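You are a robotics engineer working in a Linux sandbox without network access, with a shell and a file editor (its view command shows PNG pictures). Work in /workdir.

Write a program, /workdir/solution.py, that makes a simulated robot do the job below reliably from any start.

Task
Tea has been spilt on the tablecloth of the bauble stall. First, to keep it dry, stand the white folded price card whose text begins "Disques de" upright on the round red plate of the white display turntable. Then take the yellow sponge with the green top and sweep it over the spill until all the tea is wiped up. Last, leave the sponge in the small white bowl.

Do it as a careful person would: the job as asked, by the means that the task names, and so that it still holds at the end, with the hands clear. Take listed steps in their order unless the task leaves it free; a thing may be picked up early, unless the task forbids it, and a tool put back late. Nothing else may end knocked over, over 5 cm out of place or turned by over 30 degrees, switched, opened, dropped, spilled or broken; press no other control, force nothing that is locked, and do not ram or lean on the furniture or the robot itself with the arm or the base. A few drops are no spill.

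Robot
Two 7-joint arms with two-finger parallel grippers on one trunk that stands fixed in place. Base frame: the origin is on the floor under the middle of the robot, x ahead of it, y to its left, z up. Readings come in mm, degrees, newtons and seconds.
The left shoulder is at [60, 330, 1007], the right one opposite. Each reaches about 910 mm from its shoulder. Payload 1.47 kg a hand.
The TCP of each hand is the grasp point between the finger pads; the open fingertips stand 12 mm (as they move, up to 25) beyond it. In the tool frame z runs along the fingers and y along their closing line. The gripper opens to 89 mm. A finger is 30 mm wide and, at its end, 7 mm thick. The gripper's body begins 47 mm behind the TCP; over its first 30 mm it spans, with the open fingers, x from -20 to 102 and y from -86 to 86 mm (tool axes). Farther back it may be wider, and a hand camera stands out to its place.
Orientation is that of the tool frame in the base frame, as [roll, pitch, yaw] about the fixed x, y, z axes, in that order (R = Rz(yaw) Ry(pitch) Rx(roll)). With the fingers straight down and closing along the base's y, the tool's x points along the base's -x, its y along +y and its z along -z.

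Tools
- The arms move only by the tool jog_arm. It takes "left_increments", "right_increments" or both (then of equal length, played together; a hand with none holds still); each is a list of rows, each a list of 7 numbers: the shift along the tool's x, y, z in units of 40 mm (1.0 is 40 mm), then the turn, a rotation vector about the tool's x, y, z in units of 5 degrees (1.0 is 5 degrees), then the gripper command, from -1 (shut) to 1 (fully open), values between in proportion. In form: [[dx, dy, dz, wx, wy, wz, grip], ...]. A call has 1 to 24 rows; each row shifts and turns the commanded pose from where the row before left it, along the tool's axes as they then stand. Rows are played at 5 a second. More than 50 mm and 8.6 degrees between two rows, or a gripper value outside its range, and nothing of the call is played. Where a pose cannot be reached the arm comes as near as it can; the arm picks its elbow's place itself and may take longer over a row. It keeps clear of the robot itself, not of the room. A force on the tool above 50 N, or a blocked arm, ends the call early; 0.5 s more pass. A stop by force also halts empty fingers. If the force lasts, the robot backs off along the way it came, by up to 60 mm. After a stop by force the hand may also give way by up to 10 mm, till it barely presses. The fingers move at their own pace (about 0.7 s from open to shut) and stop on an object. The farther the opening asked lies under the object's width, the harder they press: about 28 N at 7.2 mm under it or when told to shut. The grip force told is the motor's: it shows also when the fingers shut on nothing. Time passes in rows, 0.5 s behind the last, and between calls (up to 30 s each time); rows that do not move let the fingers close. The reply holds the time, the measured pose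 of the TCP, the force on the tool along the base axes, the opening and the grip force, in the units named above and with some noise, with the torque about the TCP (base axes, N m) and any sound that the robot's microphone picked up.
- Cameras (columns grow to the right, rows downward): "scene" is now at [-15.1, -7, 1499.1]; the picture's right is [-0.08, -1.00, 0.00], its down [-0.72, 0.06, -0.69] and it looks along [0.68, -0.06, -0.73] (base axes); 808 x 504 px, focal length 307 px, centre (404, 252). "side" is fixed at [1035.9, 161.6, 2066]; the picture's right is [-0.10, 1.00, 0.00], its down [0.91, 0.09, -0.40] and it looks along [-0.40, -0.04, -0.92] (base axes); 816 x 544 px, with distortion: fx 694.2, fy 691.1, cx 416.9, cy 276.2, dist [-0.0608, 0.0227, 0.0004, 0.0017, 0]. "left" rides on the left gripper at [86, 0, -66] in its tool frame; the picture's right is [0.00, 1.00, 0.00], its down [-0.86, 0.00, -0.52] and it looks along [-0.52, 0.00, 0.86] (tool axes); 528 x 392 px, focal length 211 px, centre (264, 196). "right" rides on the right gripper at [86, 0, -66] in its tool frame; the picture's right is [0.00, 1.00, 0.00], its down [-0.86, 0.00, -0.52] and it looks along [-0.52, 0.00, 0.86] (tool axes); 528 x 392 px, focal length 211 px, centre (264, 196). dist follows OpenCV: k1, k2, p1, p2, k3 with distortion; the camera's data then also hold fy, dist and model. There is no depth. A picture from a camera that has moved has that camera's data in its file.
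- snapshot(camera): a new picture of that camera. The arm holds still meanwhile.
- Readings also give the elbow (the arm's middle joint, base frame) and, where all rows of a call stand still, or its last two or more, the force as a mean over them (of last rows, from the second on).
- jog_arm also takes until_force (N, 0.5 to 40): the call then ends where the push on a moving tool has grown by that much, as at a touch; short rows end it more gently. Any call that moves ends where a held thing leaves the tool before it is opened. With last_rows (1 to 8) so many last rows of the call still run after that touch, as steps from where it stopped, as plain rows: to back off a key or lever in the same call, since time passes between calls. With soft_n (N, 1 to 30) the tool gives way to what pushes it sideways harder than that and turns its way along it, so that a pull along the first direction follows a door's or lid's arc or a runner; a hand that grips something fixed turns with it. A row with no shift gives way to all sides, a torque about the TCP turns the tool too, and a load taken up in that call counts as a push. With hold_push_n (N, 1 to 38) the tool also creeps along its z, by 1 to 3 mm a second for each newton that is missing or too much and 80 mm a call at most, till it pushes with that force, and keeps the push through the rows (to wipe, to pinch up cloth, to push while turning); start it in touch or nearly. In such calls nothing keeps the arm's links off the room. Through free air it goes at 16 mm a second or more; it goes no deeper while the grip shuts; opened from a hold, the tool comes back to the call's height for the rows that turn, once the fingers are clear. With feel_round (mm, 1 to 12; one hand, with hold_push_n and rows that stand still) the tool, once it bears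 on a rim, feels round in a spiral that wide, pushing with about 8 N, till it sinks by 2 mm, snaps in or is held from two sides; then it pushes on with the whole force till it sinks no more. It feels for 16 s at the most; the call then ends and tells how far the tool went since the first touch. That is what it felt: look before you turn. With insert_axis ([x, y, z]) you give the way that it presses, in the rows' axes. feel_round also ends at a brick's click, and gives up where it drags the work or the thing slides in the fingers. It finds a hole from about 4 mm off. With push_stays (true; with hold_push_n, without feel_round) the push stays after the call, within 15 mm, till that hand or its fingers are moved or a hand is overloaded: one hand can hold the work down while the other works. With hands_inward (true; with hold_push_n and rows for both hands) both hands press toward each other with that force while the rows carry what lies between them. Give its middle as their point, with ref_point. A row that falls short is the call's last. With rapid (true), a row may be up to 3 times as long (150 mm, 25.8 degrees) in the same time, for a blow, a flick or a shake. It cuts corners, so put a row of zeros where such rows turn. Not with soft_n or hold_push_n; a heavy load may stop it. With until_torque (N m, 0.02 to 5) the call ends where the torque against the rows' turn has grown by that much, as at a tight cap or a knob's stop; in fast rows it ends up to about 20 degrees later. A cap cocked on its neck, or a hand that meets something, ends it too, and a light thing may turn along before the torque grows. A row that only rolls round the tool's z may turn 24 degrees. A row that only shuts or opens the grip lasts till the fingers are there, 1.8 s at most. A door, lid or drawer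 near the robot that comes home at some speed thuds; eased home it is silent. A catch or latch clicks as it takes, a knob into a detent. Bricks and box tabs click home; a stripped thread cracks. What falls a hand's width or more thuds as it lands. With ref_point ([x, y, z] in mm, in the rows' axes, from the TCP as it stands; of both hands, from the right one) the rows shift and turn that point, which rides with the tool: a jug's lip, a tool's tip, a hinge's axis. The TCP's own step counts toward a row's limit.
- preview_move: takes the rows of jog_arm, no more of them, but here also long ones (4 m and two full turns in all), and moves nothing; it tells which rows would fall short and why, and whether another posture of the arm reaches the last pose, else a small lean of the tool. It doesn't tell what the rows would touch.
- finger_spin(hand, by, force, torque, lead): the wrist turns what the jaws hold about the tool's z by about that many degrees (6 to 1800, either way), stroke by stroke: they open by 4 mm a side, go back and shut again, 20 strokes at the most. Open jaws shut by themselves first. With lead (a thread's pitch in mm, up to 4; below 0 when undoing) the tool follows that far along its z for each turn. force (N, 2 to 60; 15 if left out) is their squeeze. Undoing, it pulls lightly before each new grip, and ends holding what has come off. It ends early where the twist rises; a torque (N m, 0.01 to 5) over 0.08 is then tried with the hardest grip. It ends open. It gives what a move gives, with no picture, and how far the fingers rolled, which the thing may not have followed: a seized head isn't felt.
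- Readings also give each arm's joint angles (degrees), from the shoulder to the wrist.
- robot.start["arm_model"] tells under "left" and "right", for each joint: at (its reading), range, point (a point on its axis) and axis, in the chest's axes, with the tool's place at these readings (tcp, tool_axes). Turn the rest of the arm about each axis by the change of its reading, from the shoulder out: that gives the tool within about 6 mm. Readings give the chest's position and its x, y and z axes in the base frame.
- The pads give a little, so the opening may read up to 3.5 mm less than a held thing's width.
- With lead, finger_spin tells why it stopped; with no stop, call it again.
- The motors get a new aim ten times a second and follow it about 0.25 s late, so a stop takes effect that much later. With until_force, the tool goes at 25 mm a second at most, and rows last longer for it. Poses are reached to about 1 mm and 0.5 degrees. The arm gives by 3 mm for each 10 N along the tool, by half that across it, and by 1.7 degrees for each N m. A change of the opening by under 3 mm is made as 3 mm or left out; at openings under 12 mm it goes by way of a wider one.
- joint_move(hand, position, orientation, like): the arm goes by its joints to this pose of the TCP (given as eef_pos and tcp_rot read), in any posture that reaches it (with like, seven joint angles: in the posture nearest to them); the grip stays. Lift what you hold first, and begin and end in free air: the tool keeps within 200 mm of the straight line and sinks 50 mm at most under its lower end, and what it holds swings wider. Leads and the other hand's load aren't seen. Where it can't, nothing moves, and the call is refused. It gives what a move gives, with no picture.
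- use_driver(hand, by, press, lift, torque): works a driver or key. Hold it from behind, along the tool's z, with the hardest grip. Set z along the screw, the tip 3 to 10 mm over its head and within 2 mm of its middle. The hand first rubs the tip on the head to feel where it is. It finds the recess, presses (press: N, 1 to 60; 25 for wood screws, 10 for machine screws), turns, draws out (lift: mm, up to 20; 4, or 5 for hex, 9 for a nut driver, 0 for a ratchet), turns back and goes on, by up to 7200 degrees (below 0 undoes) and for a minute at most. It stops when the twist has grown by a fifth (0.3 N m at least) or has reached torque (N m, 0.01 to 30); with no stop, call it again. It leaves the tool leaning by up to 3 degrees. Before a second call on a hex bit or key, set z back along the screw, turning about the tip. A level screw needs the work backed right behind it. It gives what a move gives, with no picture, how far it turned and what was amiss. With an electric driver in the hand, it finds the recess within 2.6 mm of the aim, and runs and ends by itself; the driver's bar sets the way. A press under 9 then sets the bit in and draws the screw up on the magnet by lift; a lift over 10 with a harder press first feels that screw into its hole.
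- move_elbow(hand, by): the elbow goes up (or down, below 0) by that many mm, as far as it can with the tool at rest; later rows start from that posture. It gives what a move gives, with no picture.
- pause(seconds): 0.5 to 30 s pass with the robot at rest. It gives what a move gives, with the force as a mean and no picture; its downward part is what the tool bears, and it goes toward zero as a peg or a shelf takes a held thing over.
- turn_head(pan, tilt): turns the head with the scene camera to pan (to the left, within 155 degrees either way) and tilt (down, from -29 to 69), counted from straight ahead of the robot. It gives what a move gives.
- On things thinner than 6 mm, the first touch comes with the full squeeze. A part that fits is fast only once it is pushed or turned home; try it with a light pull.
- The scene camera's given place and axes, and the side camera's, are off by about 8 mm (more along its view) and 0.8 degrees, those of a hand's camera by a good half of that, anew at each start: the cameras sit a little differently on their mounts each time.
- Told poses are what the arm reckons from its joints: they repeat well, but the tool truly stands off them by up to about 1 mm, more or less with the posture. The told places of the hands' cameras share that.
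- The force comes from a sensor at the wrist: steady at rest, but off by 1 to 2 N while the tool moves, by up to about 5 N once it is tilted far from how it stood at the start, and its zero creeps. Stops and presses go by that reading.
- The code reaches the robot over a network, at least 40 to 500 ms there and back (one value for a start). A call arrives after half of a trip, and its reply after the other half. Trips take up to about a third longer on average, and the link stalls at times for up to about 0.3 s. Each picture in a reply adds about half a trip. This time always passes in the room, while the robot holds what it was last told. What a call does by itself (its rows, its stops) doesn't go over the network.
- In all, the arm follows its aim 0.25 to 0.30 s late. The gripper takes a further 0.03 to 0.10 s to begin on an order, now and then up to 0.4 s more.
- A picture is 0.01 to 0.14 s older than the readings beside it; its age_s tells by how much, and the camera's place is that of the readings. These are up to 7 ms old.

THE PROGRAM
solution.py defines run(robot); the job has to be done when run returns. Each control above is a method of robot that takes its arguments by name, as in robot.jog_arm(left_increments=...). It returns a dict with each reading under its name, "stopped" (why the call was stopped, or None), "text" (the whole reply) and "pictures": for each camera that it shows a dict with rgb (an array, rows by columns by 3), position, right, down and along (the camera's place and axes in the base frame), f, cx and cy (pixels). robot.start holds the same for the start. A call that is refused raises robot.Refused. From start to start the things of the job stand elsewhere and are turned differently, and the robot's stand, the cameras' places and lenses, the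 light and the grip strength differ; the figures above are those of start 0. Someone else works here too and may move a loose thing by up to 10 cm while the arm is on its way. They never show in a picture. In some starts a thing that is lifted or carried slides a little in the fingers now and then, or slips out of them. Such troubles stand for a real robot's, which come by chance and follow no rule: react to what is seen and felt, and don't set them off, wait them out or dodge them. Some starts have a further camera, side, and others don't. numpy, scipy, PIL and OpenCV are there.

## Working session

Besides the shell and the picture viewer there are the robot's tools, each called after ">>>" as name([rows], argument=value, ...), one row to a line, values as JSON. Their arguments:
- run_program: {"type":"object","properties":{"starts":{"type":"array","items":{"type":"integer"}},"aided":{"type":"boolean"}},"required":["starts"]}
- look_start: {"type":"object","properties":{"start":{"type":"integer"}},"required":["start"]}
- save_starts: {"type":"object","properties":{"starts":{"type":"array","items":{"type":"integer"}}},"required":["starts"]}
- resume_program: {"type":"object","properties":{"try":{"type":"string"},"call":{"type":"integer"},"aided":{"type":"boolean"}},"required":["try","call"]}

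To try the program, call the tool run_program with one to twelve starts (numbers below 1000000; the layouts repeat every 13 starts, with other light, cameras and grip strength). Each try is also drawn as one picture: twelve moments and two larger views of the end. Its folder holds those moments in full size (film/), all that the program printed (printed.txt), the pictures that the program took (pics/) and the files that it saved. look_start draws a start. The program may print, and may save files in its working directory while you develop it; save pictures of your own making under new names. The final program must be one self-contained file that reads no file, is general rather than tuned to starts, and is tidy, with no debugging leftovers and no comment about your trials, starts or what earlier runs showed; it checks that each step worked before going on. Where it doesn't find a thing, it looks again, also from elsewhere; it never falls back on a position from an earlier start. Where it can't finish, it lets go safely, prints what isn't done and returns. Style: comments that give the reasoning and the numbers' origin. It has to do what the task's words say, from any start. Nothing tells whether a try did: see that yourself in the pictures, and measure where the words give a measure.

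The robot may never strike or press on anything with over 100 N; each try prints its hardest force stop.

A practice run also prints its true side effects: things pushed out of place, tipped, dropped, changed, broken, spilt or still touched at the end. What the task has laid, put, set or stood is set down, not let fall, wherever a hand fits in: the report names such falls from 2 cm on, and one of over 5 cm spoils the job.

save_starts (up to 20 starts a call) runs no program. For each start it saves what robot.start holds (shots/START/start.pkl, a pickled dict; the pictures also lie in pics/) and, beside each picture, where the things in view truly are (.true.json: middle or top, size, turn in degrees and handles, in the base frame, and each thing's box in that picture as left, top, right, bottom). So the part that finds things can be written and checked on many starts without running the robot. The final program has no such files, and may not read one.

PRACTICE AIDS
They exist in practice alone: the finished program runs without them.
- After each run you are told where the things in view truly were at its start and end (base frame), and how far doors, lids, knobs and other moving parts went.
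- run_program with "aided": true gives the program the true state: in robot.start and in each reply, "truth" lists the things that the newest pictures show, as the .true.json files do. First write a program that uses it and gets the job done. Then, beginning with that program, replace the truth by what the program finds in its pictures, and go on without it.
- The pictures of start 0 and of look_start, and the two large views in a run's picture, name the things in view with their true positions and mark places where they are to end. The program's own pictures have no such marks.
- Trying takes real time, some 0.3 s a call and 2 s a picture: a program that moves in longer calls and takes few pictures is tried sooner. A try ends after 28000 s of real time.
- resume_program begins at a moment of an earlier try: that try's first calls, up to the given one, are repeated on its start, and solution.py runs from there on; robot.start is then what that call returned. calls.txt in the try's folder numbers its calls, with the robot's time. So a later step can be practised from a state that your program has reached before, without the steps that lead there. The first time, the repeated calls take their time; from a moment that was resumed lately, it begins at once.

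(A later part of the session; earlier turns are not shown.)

View /workdir/view/m1.png

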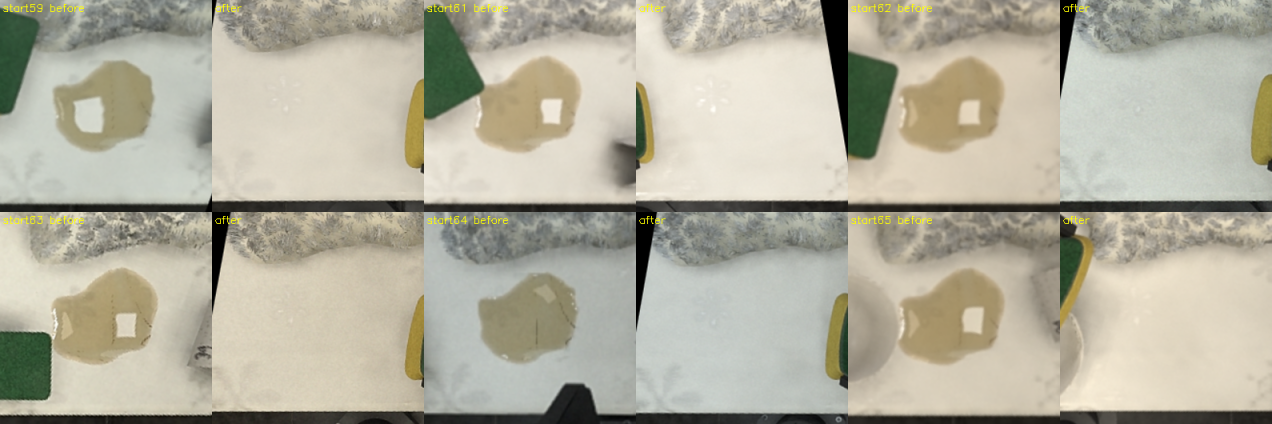

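```bash
cd /workdir && cat build.sh && wc -l src/*.py && cat src/a_see.py
```

```text
#!/bin/bash
cd /workdir; cat src/a_see.py src/b_map.py src/c_arm.py src/d_job.py > core.py
if [ "$1" = final ]; then cp core.py solution.py; else cat core.py src/z_debug.py $@ > solution.py; fi
python3 -m py_compile solution.py
  424 src/a_see.py
  158 src/b_map.py
  210 src/c_arm.py
  658 src/d_job.py
   64 src/z_debug.py
 1514 total
"""Stand the price card on the turntable, wipe up the tea, leave the sponge in the bowl.

Things are found in the hand cameras' pictures by fitting their outlines.  A map of the stall
tells where a hand fits and along which way a thing is carried best.  Each step is a loop of
"look, act, look again", so a thing that was moved or has slipped is simply taken anew.

Units are mm, degrees and N.  A pose is [x, y, z, heading, lean]: the heading is the way the
hand's camera side faces, and the lean tips the fingers from straight down toward that side.
"""
from collections import namedtuple
from contextlib import suppress
from itertools import product

import cv2
import numpy as np
from scipy import ndimage, sparse
from scipy.optimize import least_squares
from scipy.sparse.csgraph import dijkstra
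from scipy.spatial.transform import Rotation
from scipy.stats import siegelslopes

# The things' own measures.  Their places come from the pictures, and every set-down is by touch.
TABLE = 750.0                 # height of the tablecloth
CARD = (74.0, 51.0, 74.0)     # length of the fold, width of the foot, height
LEAF = np.hypot(CARD[1] / 2, CARD[2])
SPONGE = (90.0, 60.0, 32.0)
BOWL_RADIUS, BOWL_HEIGHT = 48.0, 49.0
PLATE_RADIUS, PLATE_HEIGHT = 72.5, 46.0
TURNTABLE_RADIUS = 106.0      # to the corners of its 150 mm square base

# A hand's camera in the tool frame: its place, and its right, down and along.
CAMERA_PLACE = np.array([86.0, 0.0, -66.0])
CAMERA_AXES = np.array([(0.0, 1.0, 0.0), (-0.86, 0.0, -0.52), (-0.52, 0.0, 0.86)])


def fingertip(opening):
    """How far the fingertips stand beyond the TCP; they come forward as the fingers close."""
    return 24 - 12 * (opening / 89) ** 2


class Mishap(Exception):
    """A step went wrong in a way that another look and another try may mend."""


class Impossible(Exception):
    """The job can't go on."""


def turn_z(degrees):
    return Rotation.from_euler("z", degrees, degrees=True).as_matrix()


def toward(heading):
    """Level unit vectors for headings."""
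    h = np.radians(heading)
    return np.stack([np.cos(h), np.sin(h), np.zeros_like(h)], -1)


def wrap(degrees, period=360):
    return (degrees + period / 2) % period - period / 2


def apart(a, b):
    """Level distance."""
    return np.linalg.norm(np.asarray(a)[..., :2] - np.asarray(b)[..., :2], axis=-1)


# ------------------------------------------------------------------------------------ pictures

def blur(image, sigma):
    return cv2.GaussianBlur(image.astype(np.float32), (0, 0), sigma)


def disc(radius):
    return cv2.getStructuringElement(cv2.MORPH_ELLIPSE, (2 * int(radius) + 1,) * 2)


def slopes(image):
    return [cv2.Sobel(image, cv2.CV_32F, *order) / 8 for order in ((1, 0), (0, 1))]


def sample(image, uv):
    """Values of an image at an array of pixel places; zero outside it."""
    flat = uv.reshape(-1, 2)
    table = np.zeros((len(flat) // 4096 + 1, 4096, 2), np.float32)   # remap wants a 2-D table
    table.reshape(-1, 2)[:len(flat)] = flat
    values = cv2.remap(image.astype(np.float32, copy=False), table, None, cv2.INTER_LINEAR)
    channels = image.shape[2:]
    return values.reshape((-1,) + channels)[:len(flat)].reshape(uv.shape[:-1] + channels)


def remounted(eye, axes, mounting):
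    """A camera's place and axes after a shift and a turn, both given in its own axes."""
    turn = Rotation.from_rotvec(mounting[3:], degrees=True).as_matrix()
    return eye + mounting[:3] @ axes, turn @ axes


class View:
    """A picture, with maps of what its pixels look like.

    Colours are logarithms of ratios to the white cloth (the brightest quarter of the picture),
    so that neither the light's strength nor its cast matters.
    """

    def __init__(self, picture, mounting, opening, full):
        self.told = np.array([picture[k] for k in ("position", "right", "down", "along")], float)
        self.mount(mounting)
        self.f, self.centre = picture["f"], np.array([picture["cx"], picture["cy"]]) - 0.5
        image = blur(picture["rgb"], 1) + 8   # the 8 keeps the grain of black from being colour
        bright = image.mean(2) >= np.percentile(image.mean(2), 75)
        log = np.log(image / np.median(image[bright], axis=0))
        self.grey = np.uint8(picture["rgb"].mean(2))
        red = blur(log[..., 0] - log[..., 1], 0.7)
        yellow = blur(log[..., :2].mean(2) - log[..., 2], 0.7)

        # Shade: how much darker than the cloth near by, with thin writing closed over.
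        inkless = cv2.morphologyEx(log.mean(2), cv2.MORPH_CLOSE, disc(3))
        small = cv2.resize(inkless, None, fx=1 / 8, fy=1 / 8, interpolation=cv2.INTER_AREA)
        white = cv2.resize(blur(ndimage.percentile_filter(small, 88, 17), 3), bright.shape[::-1])
        shade = np.maximum(white, -0.3) - inkless
        # Fluff: the slope that is left across the main one, which a straight edge doesn't have.
        gx, gy = slopes(inkless)
        xx, yy, xy = blur(gx * gx, 1.5), blur(gy * gy, 1.5), blur(gx * gy, 1.5)
        fluff = np.sqrt(np.maximum((xx + yy) / 2 - np.hypot((xx - yy) / 2, xy), 0))
        # What is white and stands on the plate takes on up to a third of the plate's red.
        tint = np.where(blur(red > 0.45, 15) > 0.05, 0.3, 0.08 + shade / 7)
        neutral = (red > -0.08) & (red < tint) & (abs(yellow) < 0.14) & (shade < 0.9)

        self.cloth = neutral & (shade < 0.15) & (fluff < 0.008)
        self.deep_shade = (shade > 0.6) & (abs(red) < 0.2) & (abs(yellow) < 0.25) & (fluff < 0.03)
        # Evidence for a surface, from -1 to 1.  The card and the bowl are white like the cloth,
        # but their steep sides get less light: a shade of 8 % already counts in full.
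        white_side = np.clip(shade / 0.08, 0, 1) - 1.5 * np.clip(fluff / 0.008 - 1, 0, 1)
        surfaces = {"white": np.where(neutral, white_side, -1),
                    "red": np.where(red > 0.45, 1, -1),
                    "green": np.where((red < -0.2) & (yellow > -0.05), 1, -1),
                    "yellow": np.where((yellow > 0.55) & (abs(red - 0.1) < 0.25), 1, -1)}
        surfaces["sponge"] = np.maximum(surfaces["green"], surfaces["yellow"])
        self.surface = {name: value.astype(np.float32) for name, value in surfaces.items()}
        # The sponge's yellow sides blur into the colour of tea, so their surroundings are left out.
        sponge = cv2.morphologyEx(np.uint8(surfaces["sponge"] > 0), cv2.MORPH_OPEN, disc(2))
        from_sponge = cv2.distanceTransform(1 - sponge, cv2.DIST_L2, 3)
        self.tea = (yellow > 0.17) & (red > -0.05) & (red < 0.25) & (shade < 0.8) & (from_sponge > 4)
        self.yellow = np.where(from_sponge > 14, yellow, 0)

        # Edges as (cos, sin) of twice their direction, so that dark-to-light and light-to-dark
        # count alike, and at full length once they stand clear of this picture's grain.
        gx, gy = slopes(log - blur(log, 3))
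        xx, yy, xy = (gx * gx).mean(2), (gy * gy).mean(2), (gx * gy).mean(2)
        grain = np.percentile((xx + yy)[bright], 40)
        edges = np.dstack([yy - xx, -2 * xy]) / (xx + yy + 4 * grain + 1e-5)[..., None]
        self.edges = blur(edges, 0.7), blur(edges, 2), 2 * blur(edges, 4)   # ever softer
        self.clear = self.past_the_hand(mounting, opening, full)

    def mount(self, mounting):
        self.eye, self.axes = remounted(self.told[0], self.told[1:], mounting)

    def past_the_hand(self, mounting, opening, full):
        """A mask of the pixels that aren't hidden by the fingers, or by what lies between them."""
        eye, axes = remounted(CAMERA_PLACE, CAMERA_AXES, mounting)
        tip = fingertip(opening)
        finger = np.array([(x, opening / 2 + y, z) for x in (-15, 15)
                           for y, z in ((0, tip), (9, tip), (0, -47), (32, -47))])
        fingers = [finger, finger * (1, -1, 1)]
        hidden = np.zeros_like(self.grey)
        for part in [np.vstack(fingers)] if full else fingers:
            d = (part - eye) @ axes.T
            corners = np.int32(self.centre + self.f * d[:, :2] / d[:, 2:])
            cv2.fillConvexPoly(hidden, cv2.convexHull(corners), 1)
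        hidden[int(0.86 * len(hidden)):] = 1   # the gripper's body
        return np.float32(1 - cv2.dilate(hidden, disc(6)))

    def at(self, image, points):
        """What one of the maps shows at points of the room."""
        d = (points - self.eye) @ self.axes.T
        return sample(image, self.centre + self.f * d[..., :2] / np.maximum(d[..., 2:], 1))


class Mounting:
    """How far a hand's camera sits from where it is said to: a few millimetres, which are many
    pixels from close by.  At the right error, the sight lines of a detail seen twice meet."""

    USUAL = np.array([3, 3, 7, 0.3, 0.3, 0.3])   # shift and turn; most of it is along the view

    def __init__(self):
        self.error = np.zeros(6)
        self.seen = []   # of each picture: its view, the details' sight lines and their looks
        self.pairs = []

    def learn(self, view):
        if len(self.seen) == 20:   # more pictures add nothing
            return
        sift = cv2.SIFT_create(contrastThreshold=0.02)
        spots, looks = sift.detectAndCompute(view.grey, np.uint8(view.clear))
        if len(spots) < 2:
            return
        lines = [(np.append((spot.pt - view.centre) / view.f, 1), *view.told) for spot in spots]
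        for old, old_lines, old_looks in self.seen:
            if np.linalg.norm(old.eye - view.eye) > 30:
                self.pairs += [(lines[best.queryIdx], old_lines[best.trainIdx])
                               for best, second in cv2.BFMatcher().knnMatch(looks, old_looks, k=2)
                               if best.distance < 0.75 * second.distance]
        self.seen.append((view, lines, looks))
        pairs = np.reshape(self.pairs, (-1, 2, 5, 3))
        error = np.zeros(6)
        for pixels in (8, 4, 2, 1, 0.7):   # false pairs lose their weight as the true ones draw together
            weights = view.f / pixels / (1 + (view.f * self.misses(error, pairs) / pixels) ** 2) / 2
            error = least_squares(
                lambda e: np.append(weights * self.misses(e, pairs), e / self.USUAL), error).x
        self.error = error
        for old, _, _ in self.seen:
            old.mount(error)

    @staticmethod
    def misses(error, pairs):
        """By what angle the two sight lines of each pair miss each other."""
        eyes, axes = remounted(pairs[:, :, 1], pairs[:, :, 2:], error)
        lines = np.einsum("nki,nkij->nkj", pairs[:, :, 0], axes)
        across = np.cross(eyes[:, 1:] - eyes[:, :1], lines)
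        return (across[:, 0] * lines[:, 1]).sum(1) / np.linalg.norm(across, axis=(1, 2))


# A shape is a set of points on a thing that stands at the origin.  Each point on an edge comes
# with the edge's direction and the normals of the two faces that meet there; each point on a
# face, listed under that face's colour, with its normal.
Shape = namedtuple("Shape", "edges faces yaws least")
Found = namedtuple("Found", "score place yaw")
UP = np.array([0.0, 0.0, 1.0])


def edge_points(a, b, normal_1, normal_2):
    a, b = np.array(a, float), np.array(b, float)
    along = (b - a) / np.linalg.norm(b - a)
    return [(a + t * (b - a), along, normal_1, normal_2) for t in np.linspace(0.07, 0.93, 8)]


def make_shape(edges, faces, yaws, least):
    return Shape(np.array(edges, float), {k: np.array(v, float) for k, v in faces.items()},
                 np.array(yaws, float), least)


def card_shape():
    x, y, z = CARD[0] / 2, CARD[1] / 2, CARD[2]
    leaf = {s: np.array([0, s * z, y]) / np.hypot(z, y) for s in (1, -1)}
    edges, faces = edge_points((-x, 0, z), (x, 0, z), leaf[1], leaf[-1]), []
    for s in leaf:
        edges += edge_points((-x, s * y, 0), (x, s * y, 0), leaf[s], -UP)
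        for end in (1, -1):
            edges += edge_points((end * x, 0, z), (end * x, s * y, 0), leaf[s], (end, 0, 0))
        faces += [((u * x, s * y * v, z * (1 - v)), leaf[s])
                  for u in np.linspace(-0.8, 0.8, 4) for v in np.linspace(0.12, 0.88, 4)]
    return make_shape(edges, {"white": faces}, range(0, 180, 10), 0.72)


def sponge_shape():
    half = np.array([SPONGE[0] / 2, SPONGE[1] / 2, 0])
    corners = [half * sign + SPONGE[2] * UP
               for sign in ((1, -1, 0), (1, 1, 0), (-1, 1, 0), (-1, -1, 0))]
    edges, sides = [], []
    for k in range(4):
        a, b, out = corners[k], corners[(k + 1) % 4], toward(90.0 * k)
        edges += edge_points(a, b, UP, UP)
        sides += [(a + t * (b - a) - 0.65 * SPONGE[2] * UP, out) for t in (0.25, 0.5, 0.75)]
    top = [(half * (u, v, 0) + SPONGE[2] * UP, UP)
           for u in np.linspace(-0.8, 0.8, 5) for v in np.linspace(-0.75, 0.75, 4)]
    return make_shape(edges, {"green": top, "yellow": sides}, range(0, 180, 10), 0.6)


def round_shape(radius, height, colour, coloured_at, least):
    angles = np.arange(0, 360, 7.5)
    edges = [(radius * toward(a) + height * UP, toward(a + 90), UP, UP) for a in angles]
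    faces = [(r * toward(a) + height * UP, UP) for a in angles[::3] for r in coloured_at]
    return make_shape(edges, {colour: faces}, [0], least)


SHAPES = {"card": card_shape(),
          "sponge": sponge_shape(),
          "plate": round_shape(PLATE_RADIUS, PLATE_HEIGHT, "red", (44, 64), 0.6),
          "bowl": round_shape(BOWL_RADIUS, BOWL_HEIGHT, "white", (28, 41), 0.6),
          "filled bowl": round_shape(BOWL_RADIUS, BOWL_HEIGHT, "sponge", (6, 14), 0.65)}


def sight(view, points, normals, places):
    """Where a shape's points show (in focal lengths from the centre), and how well (0 to 1)."""
    away = places - view.eye
    d = (away @ view.axes.T)[:, None] + points @ view.axes.T
    where = d[..., :2] / np.maximum(d[..., 2:], 1)
    facing = np.max([-away @ n.T - (points * n).sum(1) for n in normals], 0)
    # A face seen almost edge-on counts little: its edges all fall on one line.
    weight = np.clip(facing / np.linalg.norm(d, axis=2) / 0.2, 0, 1)
    return where, weight * sample(view.clear, where * view.f + view.centre)


def match(views, shape, places, turn, softness=0):
    """How well the shape, turned by that matrix, explains the pictures at each of the places."""
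    edges = shape.edges @ turn.T
    sums = np.zeros((4, len(places)))
    for view in views:
        where, weight = sight(view, edges[:, 0], (edges[:, 2], edges[:, 3]), places)
        along = edges[:, 1] @ view.axes.T
        u, v = np.moveaxis(along[:, :2] - where * along[:, 2:], -1, 0)
        seen = sample(view.edges[softness], where * view.f + view.centre)
        agree = (seen[..., 0] * (u * u - v * v) + seen[..., 1] * 2 * u * v) / (u * u + v * v + 1e-6)
        sums[:2] += (weight * agree).sum(1), weight.sum(1)
        for colour, faces in shape.faces.items():
            faces = faces @ turn.T
            where, weight = sight(view, faces[:, 0], (faces[:, 1],), places)
            seen = sample(view.surface[colour], where * view.f + view.centre)
            sums[2:] += (weight * seen).sum(1), weight.sum(1)
    # The added counts hold down the score of a shape of which only a little is in view.
    return sums[0] / (sums[1] + len(edges) / 4) + 0.4 * sums[2] / (sums[3] + 8)


def fit(views, shape, places):
    """The best pose of the shape: a search over all places and yaws, then finer ones."""
    colour, faces = next(iter(shape.faces.items()))
    likely = [view.at(blur(view.surface[colour] > 0.5, 5), places[:, None] + faces[::4, 0]).mean(1)
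              for view in views]
    places = places[np.max(likely, 0) > 0.4]
    best = Found(0.0, None, 0.0)
    if not len(places):
        return best
    scores = np.array([match(views, shape, places, turn_z(yaw), 1) for yaw in shape.yaws])
    untried = scores.max(0)
    for _ in range(10):
        i = untried.argmax()
        place, yaw = places[i], shape.yaws[scores[:, i].argmax()]
        untried[apart(places, place) < 15] = -np.inf
        for step in (2, 1, 0.5):
            steps = step * np.arange(-2, 3)
            near = place + np.array([(x, y, 0) for x in steps for y in steps])
            yaws = yaw + 1.5 * steps if len(shape.yaws) > 1 else [yaw]
            fine = np.array([match(views, shape, near, turn_z(y)) for y in yaws])
            k, i = np.unravel_index(fine.argmax(), fine.shape)
            place, yaw = near[i], yaws[k]
        if fine.max() > best.score:
            best = Found(fine.max(), place, yaw)
    return best


def fit_tumbled(views, spots, floor):
    """The best pose of a card that may lie any way over those spots: (score, middle, turn)."""
    shape, middle = SHAPES["card"], CARD[2] / 2 * UP
    outline = shape.edges[::2, 0] - middle

    def best_guesses(turns, places_for):
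        guesses = []
        for turn in turns:
            places = places_for(turn)
            points = places[:, None] + outline @ turn.T
            gap = (points[..., 2] - floor(points)).min(1)
            places = places[(gap > -5) & (gap < 45)]   # on something, and not sunk into it
            if len(places):
                scores = match(views, shape, places - turn @ middle, turn, 2)
                guesses.append((scores.max(), places[scores.argmax()], turn))
        return sorted(guesses, key=lambda guess: -guess[0])[:20]

    # On a level place it stands on its feet, lies on a leaf or stands on its end.
    on_leaf = 90 + np.degrees(np.arctan2(CARD[1] / 2, CARD[2]))
    level = [(*tilt, yaw) for tilt in ((0, 0), (on_leaf, 0), (0, 90)) for yaw in range(0, 360, 10)]
    guesses = best_guesses(Rotation.from_euler("xyz", level, degrees=True).as_matrix(),
                           lambda turn: spots - (outline @ turn[2]).min() * UP)
    # Leaning on something it may be turned any way, which takes a shorter list of places: those
    # that lie behind a white leaf, or in the dark between the leaves, in every picture.
    places = (spots[:, None] + np.arange(20, 90, 8)[:, None] * UP).reshape(-1, 3)
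    white = [view.at(blur(np.where(view.deep_shade, 1, view.surface["white"]), 6), places)
             for view in views]
    places = places[np.argsort(-np.mean(white, 0))[:1200]]
    turns = Rotation.random(1500, random_state=0).as_matrix()   # about 12 degrees apart
    guesses += best_guesses(turns, lambda turn: places)

    shifts = np.mgrid[-1:2, -1:2, -1:2].reshape(3, -1).T
    for keep, softness, step in ((40, 2, 3), (20, 1, 2), (10, 1, 1), (5, 0, 1), (3, 0, 0.5)):
        nudges = Rotation.from_rotvec(1.5 * step * shifts[abs(shifts).sum(1) < 2], degrees=True)
        climbed = []
        for _, place, turn in guesses[:keep]:
            for _ in range(4):
                near, turns = place + step * shifts, nudges.as_matrix() @ turn
                scores = np.array([match(views, shape, near - t @ middle, t, softness) for t in turns])
                points = near[:, None] + outline @ turn.T
                scores -= np.maximum((floor(points) - points[..., 2]).max(1) - 3, 0) / 50
                k, i = np.unravel_index(scores.argmax(), scores.shape)
                place, turn = near[i], turns[k]
            climbed.append((scores.max(), place, turn))
        guesses = sorted(climbed, key=lambda guess: -guess[0])
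    return guesses[0] if guesses else (0.0, None, None)


# The card's first words in the stallholder's hand; a character is 0.55 mm wide and 1.07 mm high.
WORDS = """
   ##                                                                      ##
  #########   #                                                            ##
  ###     ###                                           #                 ###   ####
   ##      #####  #####     #######    ##  ######   ### #              ## ###  ######
   ##      ########        ##  ####    ## ######   ##                 ##   #########
   ##    ###  ####        ##   ####    ######     ###                ###   #####      #
   ##   ###   ########## ##   #####   #######    ####  ####          ##   ### ##     ##
   ### ###    ##     ######  #######  ###  ##   ###    ###           ###  ###  ##   ###
    ####      ##    ##   ##### ##########  ###### #######             #######   #####
    ##        #######          ##   #   #     #
                               ###
                               ###
"""


def wording(view, card):
    """How well the best stretch of either leaf correlates with "Disques de" (0 to 1)."""
    def strokes(image):   # keeps the letters, and drops what any line of writing has
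        return blur(image, 1) - cv2.GaussianBlur(np.float32(image), (0, 0), 7, sigmaY=1)

    words = strokes(np.array([[c != "#" for c in line.ljust(89)] for line in WORDS.split("\n")]))
    down, along = np.mgrid[0.15:0.85:1.07 / LEAF, -CARD[0] / 2:CARD[0] / 2:0.55]
    leaf = np.stack([along, -down * CARD[1] / 2, (1 - down) * CARD[2]], -1)
    leaves = [card.place + leaf @ turn_z(card.yaw + turn).T for turn in (0, 180)]
    grey = np.log(view.grey + 8.0)
    scores = [cv2.matchTemplate(strokes(view.at(grey, points)), words, cv2.TM_CCOEFF_NORMED)
              for points in leaves if view.at(view.clear, points).mean() > 0.9]
    return np.max(scores, initial=0)


def lattice(low, high, step):
    """Points on the cloth, as an array of x by y by 3."""
    x, y = np.meshgrid(*(np.arange(a, b + step / 2, step) for a, b in zip(low, high)), indexing="ij")
    return np.stack([x, y, np.full(x.shape, TABLE)], -1)
```

```bash
cd /workdir && cat src/b_map.py
```

```text
def wet_and_dry(view):
    """Points of the table 2 mm apart, and which of them look like tea and like bare cloth."""
    points = lattice((400, -600), (900, 600), 2)
    wet, cloth = (view.at(mask, points) > 0.5 for mask in (view.tea, view.cloth))
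    return points, ndimage.binary_opening(wet, np.ones((2, 2))), cloth


def tea_in(view):
    """The points of the largest puddle."""
    points, wet, cloth = wet_and_dry(view)
    labels, _ = ndimage.label(ndimage.binary_fill_holes(ndimage.binary_closing(wet, disc(2))))
    sizes = np.bincount(labels.ravel())
    for label in 1 + np.argsort(-sizes[1:])[:6]:
        # Wood and jute have the colour of tea too, but don't lie in the midst of white cloth.
        away = ndimage.distance_transform_edt(labels != label)
        if sizes[label] > 100 and cloth[(away > 3) & (away < 8)].mean() > 0.4:
            return points[labels == label]
    return np.zeros((0, 3))


def drops_in(view, stall):
    """The points that are still wet, where the puddle was or where the sponge may have pushed it.

    A drop is pale: 0.15 more yellow than the cloth, which varies by 0.03.  The blanket is up to
    0.08 more yellow, so it takes more to be sure of a drop that isn't ringed by cloth.
    """
    points, wet, cloth = wet_and_dry(view)
    near = stall.at((stall.distance(stall.spill) < 45) & (stall.inland > 5), points) > 0.5
    if not (near & cloth).any():
        raise Mishap("the picture doesn't show the wiped cloth")
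    ringed = ndimage.binary_fill_holes(ndimage.binary_closing(cloth | wet, disc(3)))
    least = np.where(ndimage.binary_erosion(ringed, disc(1)), 0.06, 0.11)
    yellow = view.at(view.yellow, points)
    drops = near & (yellow > np.median(yellow[near & cloth]) + least)
    return points[ndimage.binary_opening(drops, np.ones((2, 2)))]


class Stall:
    """A map of the table from above: bare cloth, the spill, the job's things, other wares."""

    LOW, HIGH, CELL = (350.0, -600.0), (900.0, 750.0), 5.0

    def __init__(self, views):
        self.points = lattice(self.LOW, self.HIGH, self.CELL)
        self.things = {}
        self.spill = np.zeros(self.points.shape[:2], bool)
        # What stands on a spot hides it from every view, so one clear view shows it bare.
        cloth = np.any([view.at(view.cloth, self.points) > 0.5 for view in views], 0)
        cloth = ndimage.binary_opening(ndimage.binary_closing(cloth, disc(1)), disc(3))
        columns = cloth.any(0)
        if columns.sum() < 50:
            raise Impossible("no tablecloth is in view")
        # The table's front edge: a line through where the cloth begins, whatever hides parts of it.
        x, y = self.points[..., 0], self.points[..., 1]
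        slope, front = siegelslopes(x[cloth.argmax(0)[columns], 0], y[0, columns])
        self.inland = (x - front - slope * y + self.CELL).astype(np.float32)
        self.wares = ~cloth & (self.inland > 15)

    def at(self, grid, points):
        return sample(grid, (points[..., 1::-1] - self.LOW[::-1]) / self.CELL)

    def distance(self, cells):
        return ndimage.distance_transform_edt(~cells) * self.CELL

    def footprint(self, name, margin=0.0):
        _, place, yaw = self.things[name]
        if name in ("bowl", "plate"):
            radius = BOWL_RADIUS + 3 if name == "bowl" else TURNTABLE_RADIUS
            return apart(self.points, place) < radius + margin
        size = np.array(CARD if name == "card" else SPONGE)
        return (abs((self.points - place) @ turn_z(yaw))[..., :2] < size[:2] / 2 + margin).all(2)

    def note(self, name, found):
        """Enter a thing.  At its first place, what wasn't cloth is it and its shadow."""
        first = name not in self.things
        self.things[name] = found
        if first:
            self.wares &= ~self.footprint(name, 25)

    def note_spill(self, tea):
        cells = np.rint((tea[:, :2] - self.LOW) / self.CELL).astype(int)
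        self.spill[cells[:, 0], cells[:, 1]] = True
        self.wares &= self.distance(self.spill) > 10

    def heights(self, without):
        """How far things stand above the cloth, leaving out the one in hand.

        The pictures have no depth, so other wares are taken to rise with the distance from bare
        cloth: steeply to the 3 to 4 cm of the blanket, and on to the 10 cm of the largest baubles.
        """
        inward = self.distance(~self.wares)
        heights = np.minimum(3 * inward, np.minimum(25 + inward, 105))
        tall = {"card": CARD[2], "sponge": SPONGE[2], "bowl": BOWL_HEIGHT, "plate": PLATE_HEIGHT}
        for name, found in self.things.items():
            if name != without:
                top = found.place[2] - TABLE + tall[name]
                heights = np.maximum(heights, top * self.footprint(name))
        return heights.astype(np.float32)

    def floor(self, points):
        """How low a card can get at those points.  It is too large to reach the bowl's bottom."""
        plate, bowl = (apart(points, self.things[name].place) for name in ("plate", "bowl"))
        hollow = BOWL_HEIGHT * (1 + 2 * (bowl / BOWL_RADIUS) ** 2) / 3
        return TABLE + np.maximum(PLATE_HEIGHT * (plate < PLATE_RADIUS - 3),
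                                  hollow * (bowl < BOWL_RADIUS))

    def places(self, near=None, within=np.inf, every=1):
        """Where a thing may stand: on the table or, if that is known, on the plate."""
        places = self.points[::every, ::every][self.inland[::every, ::every] > 12]
        if near is not None:
            places = places[apart(places, near) < within]
        if "plate" in self.things:
            places[apart(places, self.things["plate"].place) < PLATE_RADIUS, 2] += PLATE_HEIGHT
        return places

    def room(self, without):
        """The distance from each spot to the nearest that isn't bare, dry cloth."""
        return np.minimum(self.distance((self.heights(without) > 0) | self.spill), self.inland)

    def harm(self, name):
        """How bad it is if the thing slips out over each spot.  On bare cloth it lands as it was
        held; on other things it topples; off the table's edge it is lost."""
        heights = self.heights(name)
        harm = (1 + 3 * self.spill + np.where(heights > 0, 10 + heights / 3, 0)
                + 100 * np.exp(-np.maximum(self.inland, 0) / 8))
        covered = disc(50 / self.CELL)   # about half the diagonal of the card or the sponge
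        return cv2.filter2D(harm.astype(np.float32), -1, covered / covered.sum())

    def clearance(self, name, feet, headings):
        """How high the thing's foot is carried: 15 mm over what lies under it or within 10 mm of
        it, since it may have slid several millimetres in the fingers.  The card is also kept 40 mm
        over the cloth: if it slips out, its fold then drops below the moving fingertips."""
        size, least = (CARD, 40) if name == "card" else (SPONGE, 0)
        grid = (np.array(size[:2]) / 2 + 10) * np.mgrid[-1:1:9j, -1:1:7j].reshape(2, -1).T
        under = feet[:, None] + grid @ np.stack([toward(headings), toward(headings + 90)], 1)
        return TABLE + np.maximum(15 + self.at(self.heights(name), under).max(1), least)

    def way(self, name, start, end, toll):
        """Points for the foot of a carried thing: the way of least harm and toll."""
        harm = (self.harm(name) + toll).ravel()
        index = np.arange(toll.size).reshape(toll.shape)
        links = []
        for step in ((0, 1), (1, 0), (1, 1), (1, -1), (1, 2), (1, -2), (2, 1), (2, -1)):
            a = index[2:-2, 2:-2].ravel()
            b = a + step[0] * index.shape[1] + step[1]
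            links.append((np.hypot(*step) * (harm[a] + harm[b]), a, b))
        costs, a, b = map(np.concatenate, zip(*links))
        graph = sparse.csr_matrix((costs, (a, b)), (index.size,) * 2)
        first, cell = (apart(self.points, p).argmin() for p in (start, end))
        before = dijkstra(graph, directed=False, indices=first, return_predecessors=True)[1]
        cells = [cell]
        while before[cells[-1]] >= 0:
            cells.append(before[cells[-1]])
        way = np.vstack([start, self.points.reshape(-1, 3)[cells[-2:0:-1]], end])
        way[1:-1] = ndimage.uniform_filter1d(way, 5, axis=0, mode="nearest")[1:-1]
        return np.vstack([[start] * 6, way, [end] * 6])   # time for turning on the spot
```

```bash
cd /workdir && cat src/c_arm.py
```

```text
# ---------------------------------------------------------------------------------------- arms

SHOULDER = {"left": np.array([60.0, 330.0, 1007.0]), "right": np.array([60.0, -330.0, 1007.0])}
CLEAR = TABLE + 165   # at this height of the TCP the fingertips pass over the card on the plate


def pose_at(point, heading, lean):
    """Poses from points, headings and leans that broadcast against each other."""
    return np.stack(np.broadcast_arrays(*np.moveaxis(point, -1, 0), heading, lean), -1)


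def tool_axes(pose):
    """The tool's x, y and z as the rows of a matrix."""
    ahead, lean = toward(pose[..., 3]), np.radians(pose[..., 4:])
    return np.stack([ahead * np.cos(lean) + UP * np.sin(lean), np.cross(ahead, UP),
                     ahead * np.sin(lean) - UP * np.cos(lean)], -2)


def bearing(side, point):
    out = point[..., :3] - SHOULDER[side]
    return np.degrees(np.arctan2(out[..., 1], out[..., 0]))


def viewing(side, point, eye):
    """The easiest pose that has the camera at the eye or not far above it: (cost, pose).  If there
    is none in reach, the camera stays nearer to the shoulder.

    The camera is set 31 degrees toward the fingers; the point comes to lie 11 degrees from the
    picture's middle, on the side that they don't hide.
    """
    turns, ups, backs = np.mgrid[-75:76:25, 0:121:30, 0:301:60].reshape(3, -1)
    headings = bearing(side, point) + turns
    eyes = eye + ups[:, None] * UP - backs[:, None] * toward(bearing(side, point))
    tilts = np.degrees(np.arctan2(((point - eyes) * toward(headings)).sum(1), eyes[:, 2] - point[2]))
    poses = pose_at(eyes, headings, np.maximum(31 + tilts - 11, 0))
    poses[:, :3] -= CAMERA_PLACE @ tool_axes(poses)
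    costs = strain(side, poses) + abs(turns) / 100 + ups / 60 + backs / 10
    return costs.min(), poses[costs.argmin()]


def strain(side, pose):
    """How hard a pose is for the arm: 0 at ease, 1 near a limit, infinite beyond it.

    By the arm model the wrist joint lies 247 mm behind the TCP and 76 mm to the shoulder's side
    of the tool's axis, and 220 to 649 mm from the shoulder.  The last joint ends where the
    camera faces the shoulder; the elbow's swing shifts that by up to 40 degrees.
    """
    fingers = tool_axes(pose)[..., 2, :]
    wrist = pose[..., :3] - 247 * fingers - SHOULDER[side]
    along = (wrist * fingers).sum(-1)
    reach = np.hypot(along, np.linalg.norm(np.cross(wrist, fingers), axis=-1) - 76)
    twist = abs(wrap(pose[..., 3] - bearing(side, pose)))
    lean = abs(pose[..., 4])
    cost = (np.maximum(reach - 560, 0) / 70) ** 2 + (twist / 130) ** 2 + (lean / 60) ** 2
    return np.where((reach > 235) & (reach < 632) & (twist + lean < 125), cost, np.inf)


def clash(stall, heights, pose, opening):
    """By how many millimetres the hand, at its worst point, would dip into things on the map."""
    finger = opening / 2 + 7
    hull = np.array([(x, s * y, z) for s in (1, -1) for x, y, z in (
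        (15, finger, 20), (-15, finger, 20), (15, finger + 15, -12), (-15, finger + 15, -12),
        (20, 86, -47), (-20, 86, -47), (-20, 25, -47), (60, 45, -47), (102, 25, -47),
        (-45, 25, -120), (-45, 25, -170))])
    points = pose[..., None, :3] + hull @ tool_axes(pose)
    under = stall.at(heights, points)
    return np.where(under > 1, under + TABLE + 5 - points[..., 2], 0).max(-1).clip(0)


class Hand:
    """One arm, moved through poses."""

    def __init__(self, robot, side):
        self.robot, self.side = robot, side
        self.readings = robot.start
        self.opening = 89.0
        self.level = 0.0   # the lean at which what it holds is level
        self.mounting = Mounting()

    def read(self, name):
        return self.readings[f"{self.side}_{name}"]

    def rotation(self):
        return Rotation.from_euler("xyz", self.read("tcp_rot"), degrees=True).as_matrix()

    def pose(self):
        """The measured pose.  The last joint tells on which turn the heading is, so that going
        straight from one heading to another never leads through that joint's stop."""
        point, (_, across, fingers) = np.array(self.read("eef_pos")), self.rotation().T
        heading = np.degrees(np.arctan2(across[0], -across[1]))
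        lean = np.degrees(np.arctan2(fingers @ toward(heading), -fingers[2]))
        last_joint = self.read("joint angles")[6] * (1 if self.side == "left" else -1)
        roughly = bearing(self.side, point) + last_joint
        return pose_at(point, roughly + wrap(heading - roughly), lean)

    def play(self, rows, **options):
        self.readings = self.robot.jog_arm(**{f"{self.side}_increments": rows}, **options)
        return self.readings["stopped"]

    def row(self, shift=(0, 0, 0), turn=(0, 0, 0)):
        return [*np.divide(shift, 40).tolist(), *np.divide(turn, 5).tolist(), self.opening / 44.5 - 1]

    def follow(self, poses, step=40.0, sideways=40.0, mend=True, **options):
        """Go through the poses.  A row is at most 7 degrees and step mm, or sideways mm along the
        fingers' closing line.  Returns why the hand stopped, if it did."""
        poses = np.vstack([self.pose(), poses])
        poses[1:, 3] = wrap(poses[1:, 3])
        legs = np.diff(poses, axis=0)
        length = np.max([np.linalg.norm(legs[:, :3], axis=1) / step,
                         abs((legs[:, :3] * toward(poses[1:, 3] + 90)).sum(1)) / sideways,
                         np.linalg.norm(legs[:, 3:], axis=1) / 7], 0)
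        marks = np.append(0, np.cumsum(length + 1e-6))
        stops = np.linspace(0, marks[-1], int(np.ceil(marks[-1])) + 1)[1:]
        targets = np.stack([np.interp(stops, marks, column) for column in poses.T], 1)
        for first in range(0, len(targets), 24):
            point, axes, rows = np.array(self.read("eef_pos")), self.rotation().T, []
            for target in targets[first:first + 24]:
                turn = Rotation.from_matrix(axes @ tool_axes(target).T).as_rotvec(degrees=True)
                rows.append(self.row(axes @ (target[:3] - point), turn))
                point, axes = target[:3], tool_axes(target)
            stopped = self.play(rows, **options)
            if stopped:
                return stopped
            miss = self.pose() - target
            if np.linalg.norm(miss[:3]) > 8 or abs(wrap(miss[3:])).max() > 5:
                # Rows count from the commanded pose, which a push leaves off the measured one.
                if mend and np.linalg.norm(self.read("force")) < 5:
                    return self.follow(targets[first + len(rows) - 1:], step, sideways, False, **options)
                raise Mishap(f"the {self.side} arm fell short")
        return None

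    def go(self, poses, **options):
        stopped = self.follow(poses, **options)
        if stopped:
            raise Mishap(stopped)

    def shift(self, by, **options):
        return self.follow([self.pose() + np.append(by, (0, 0))], **options)

    def travel(self, pose):
        """With an empty hand: up, across above everything, and down."""
        start = self.pose()
        if apart(start, pose) < 25 and abs(start - pose)[3:].max() < 25:
            return self.go([pose])
        over = [np.array([*p[:2], max(p[2], CLEAR), *p[3:]]) for p in (start, pose)]
        if over[0][2] > start[2] + 3:
            self.go(over[:1])
        return self.go([over[1], pose])

    def grip(self, opening, steps=0):
        """Three still rows give the fingers the 0.7 s that they need.  At their own pace they
        strike hard enough to crease a card, so its last stretch is made in their smallest steps."""
        rows = []
        for left in range(steps, -1, -1):
            self.opening = min(opening + 3.1 * left, 89.0)
            rows += [self.row()] * 2
        self.play(rows + [self.row()])

    def holds(self):
        """Holding takes 4 to 7 N.  A thing that slides makes the grip slack for an instant."""
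        if self.opening > 50:
            return False
        if self.read("grasp_force") < 1.2:
            self.readings = self.robot.pause(seconds=0.7)
        return self.read("grasp_force") > 1.2

    def look(self):
        picture = self.robot.snapshot(camera=self.side)["pictures"][self.side]
        full = self.holds()
        view = View(picture, self.mounting.error, self.read("opening"), full)
        if not full:
            self.mounting.learn(view)
        return view

    def calibrate(self):
        """The camera's mounting shows best in pictures that differ in place, heading and lean."""
        out = 1 if self.side == "left" else -1
        for y, height, heading, lean in ((30, 180, 50, 5), (230, 300, 50, 45), (130, 240, 0, 25),
                                         (30, 300, -60, 45), (230, 180, -60, 5)):
            self.travel(np.array([550.0, out * y, TABLE + height, out * heading, lean]))
            self.look()

    def look_at(self, point, eye):
        self.travel(viewing(self.side, point, eye)[1])
        return self.look()

    def look_down(self, point, height):
        """A picture from that height over the cloth, with the camera pointing straight down."""
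        eye = np.append(point[:2], TABLE + height) - 0.2 * height * toward(bearing(self.side, point))
        return self.look_at(np.append(point[:2], TABLE), eye)

    def wound_up(self):
        """The elbow wanders from move to move, and takes joints 1, 3 and 5 toward their stops;
        so does a wrist that has bent through to its other side."""
        joints = self.read("joint angles")
        return np.abs(joints[:5:2]).max() > 115 or joints[5] < -15

    def park(self):
        """Aside and above the table's level, out of the other arm's way, in an easy posture."""
        out = 1 if self.side == "left" else -1
        rest = np.array([410.0, out * 530.0, TABLE + 280, out * 20.0, 0.0])
        if abs(self.pose() - rest).max() > 10:
            with suppress(Mishap):   # a joint at its stop: the move by joints below gets it there
                self.shift((rest[2] - self.pose()[2]) * UP)
                self.go([rest])
            self.readings = self.robot.joint_move(
                hand=self.side, position=rest[:3].tolist(), like=[0, -17, -20, 120, 0, 75, 0],
                orientation=Rotation.from_matrix(tool_axes(rest).T).as_euler("xyz", True).tolist())
```

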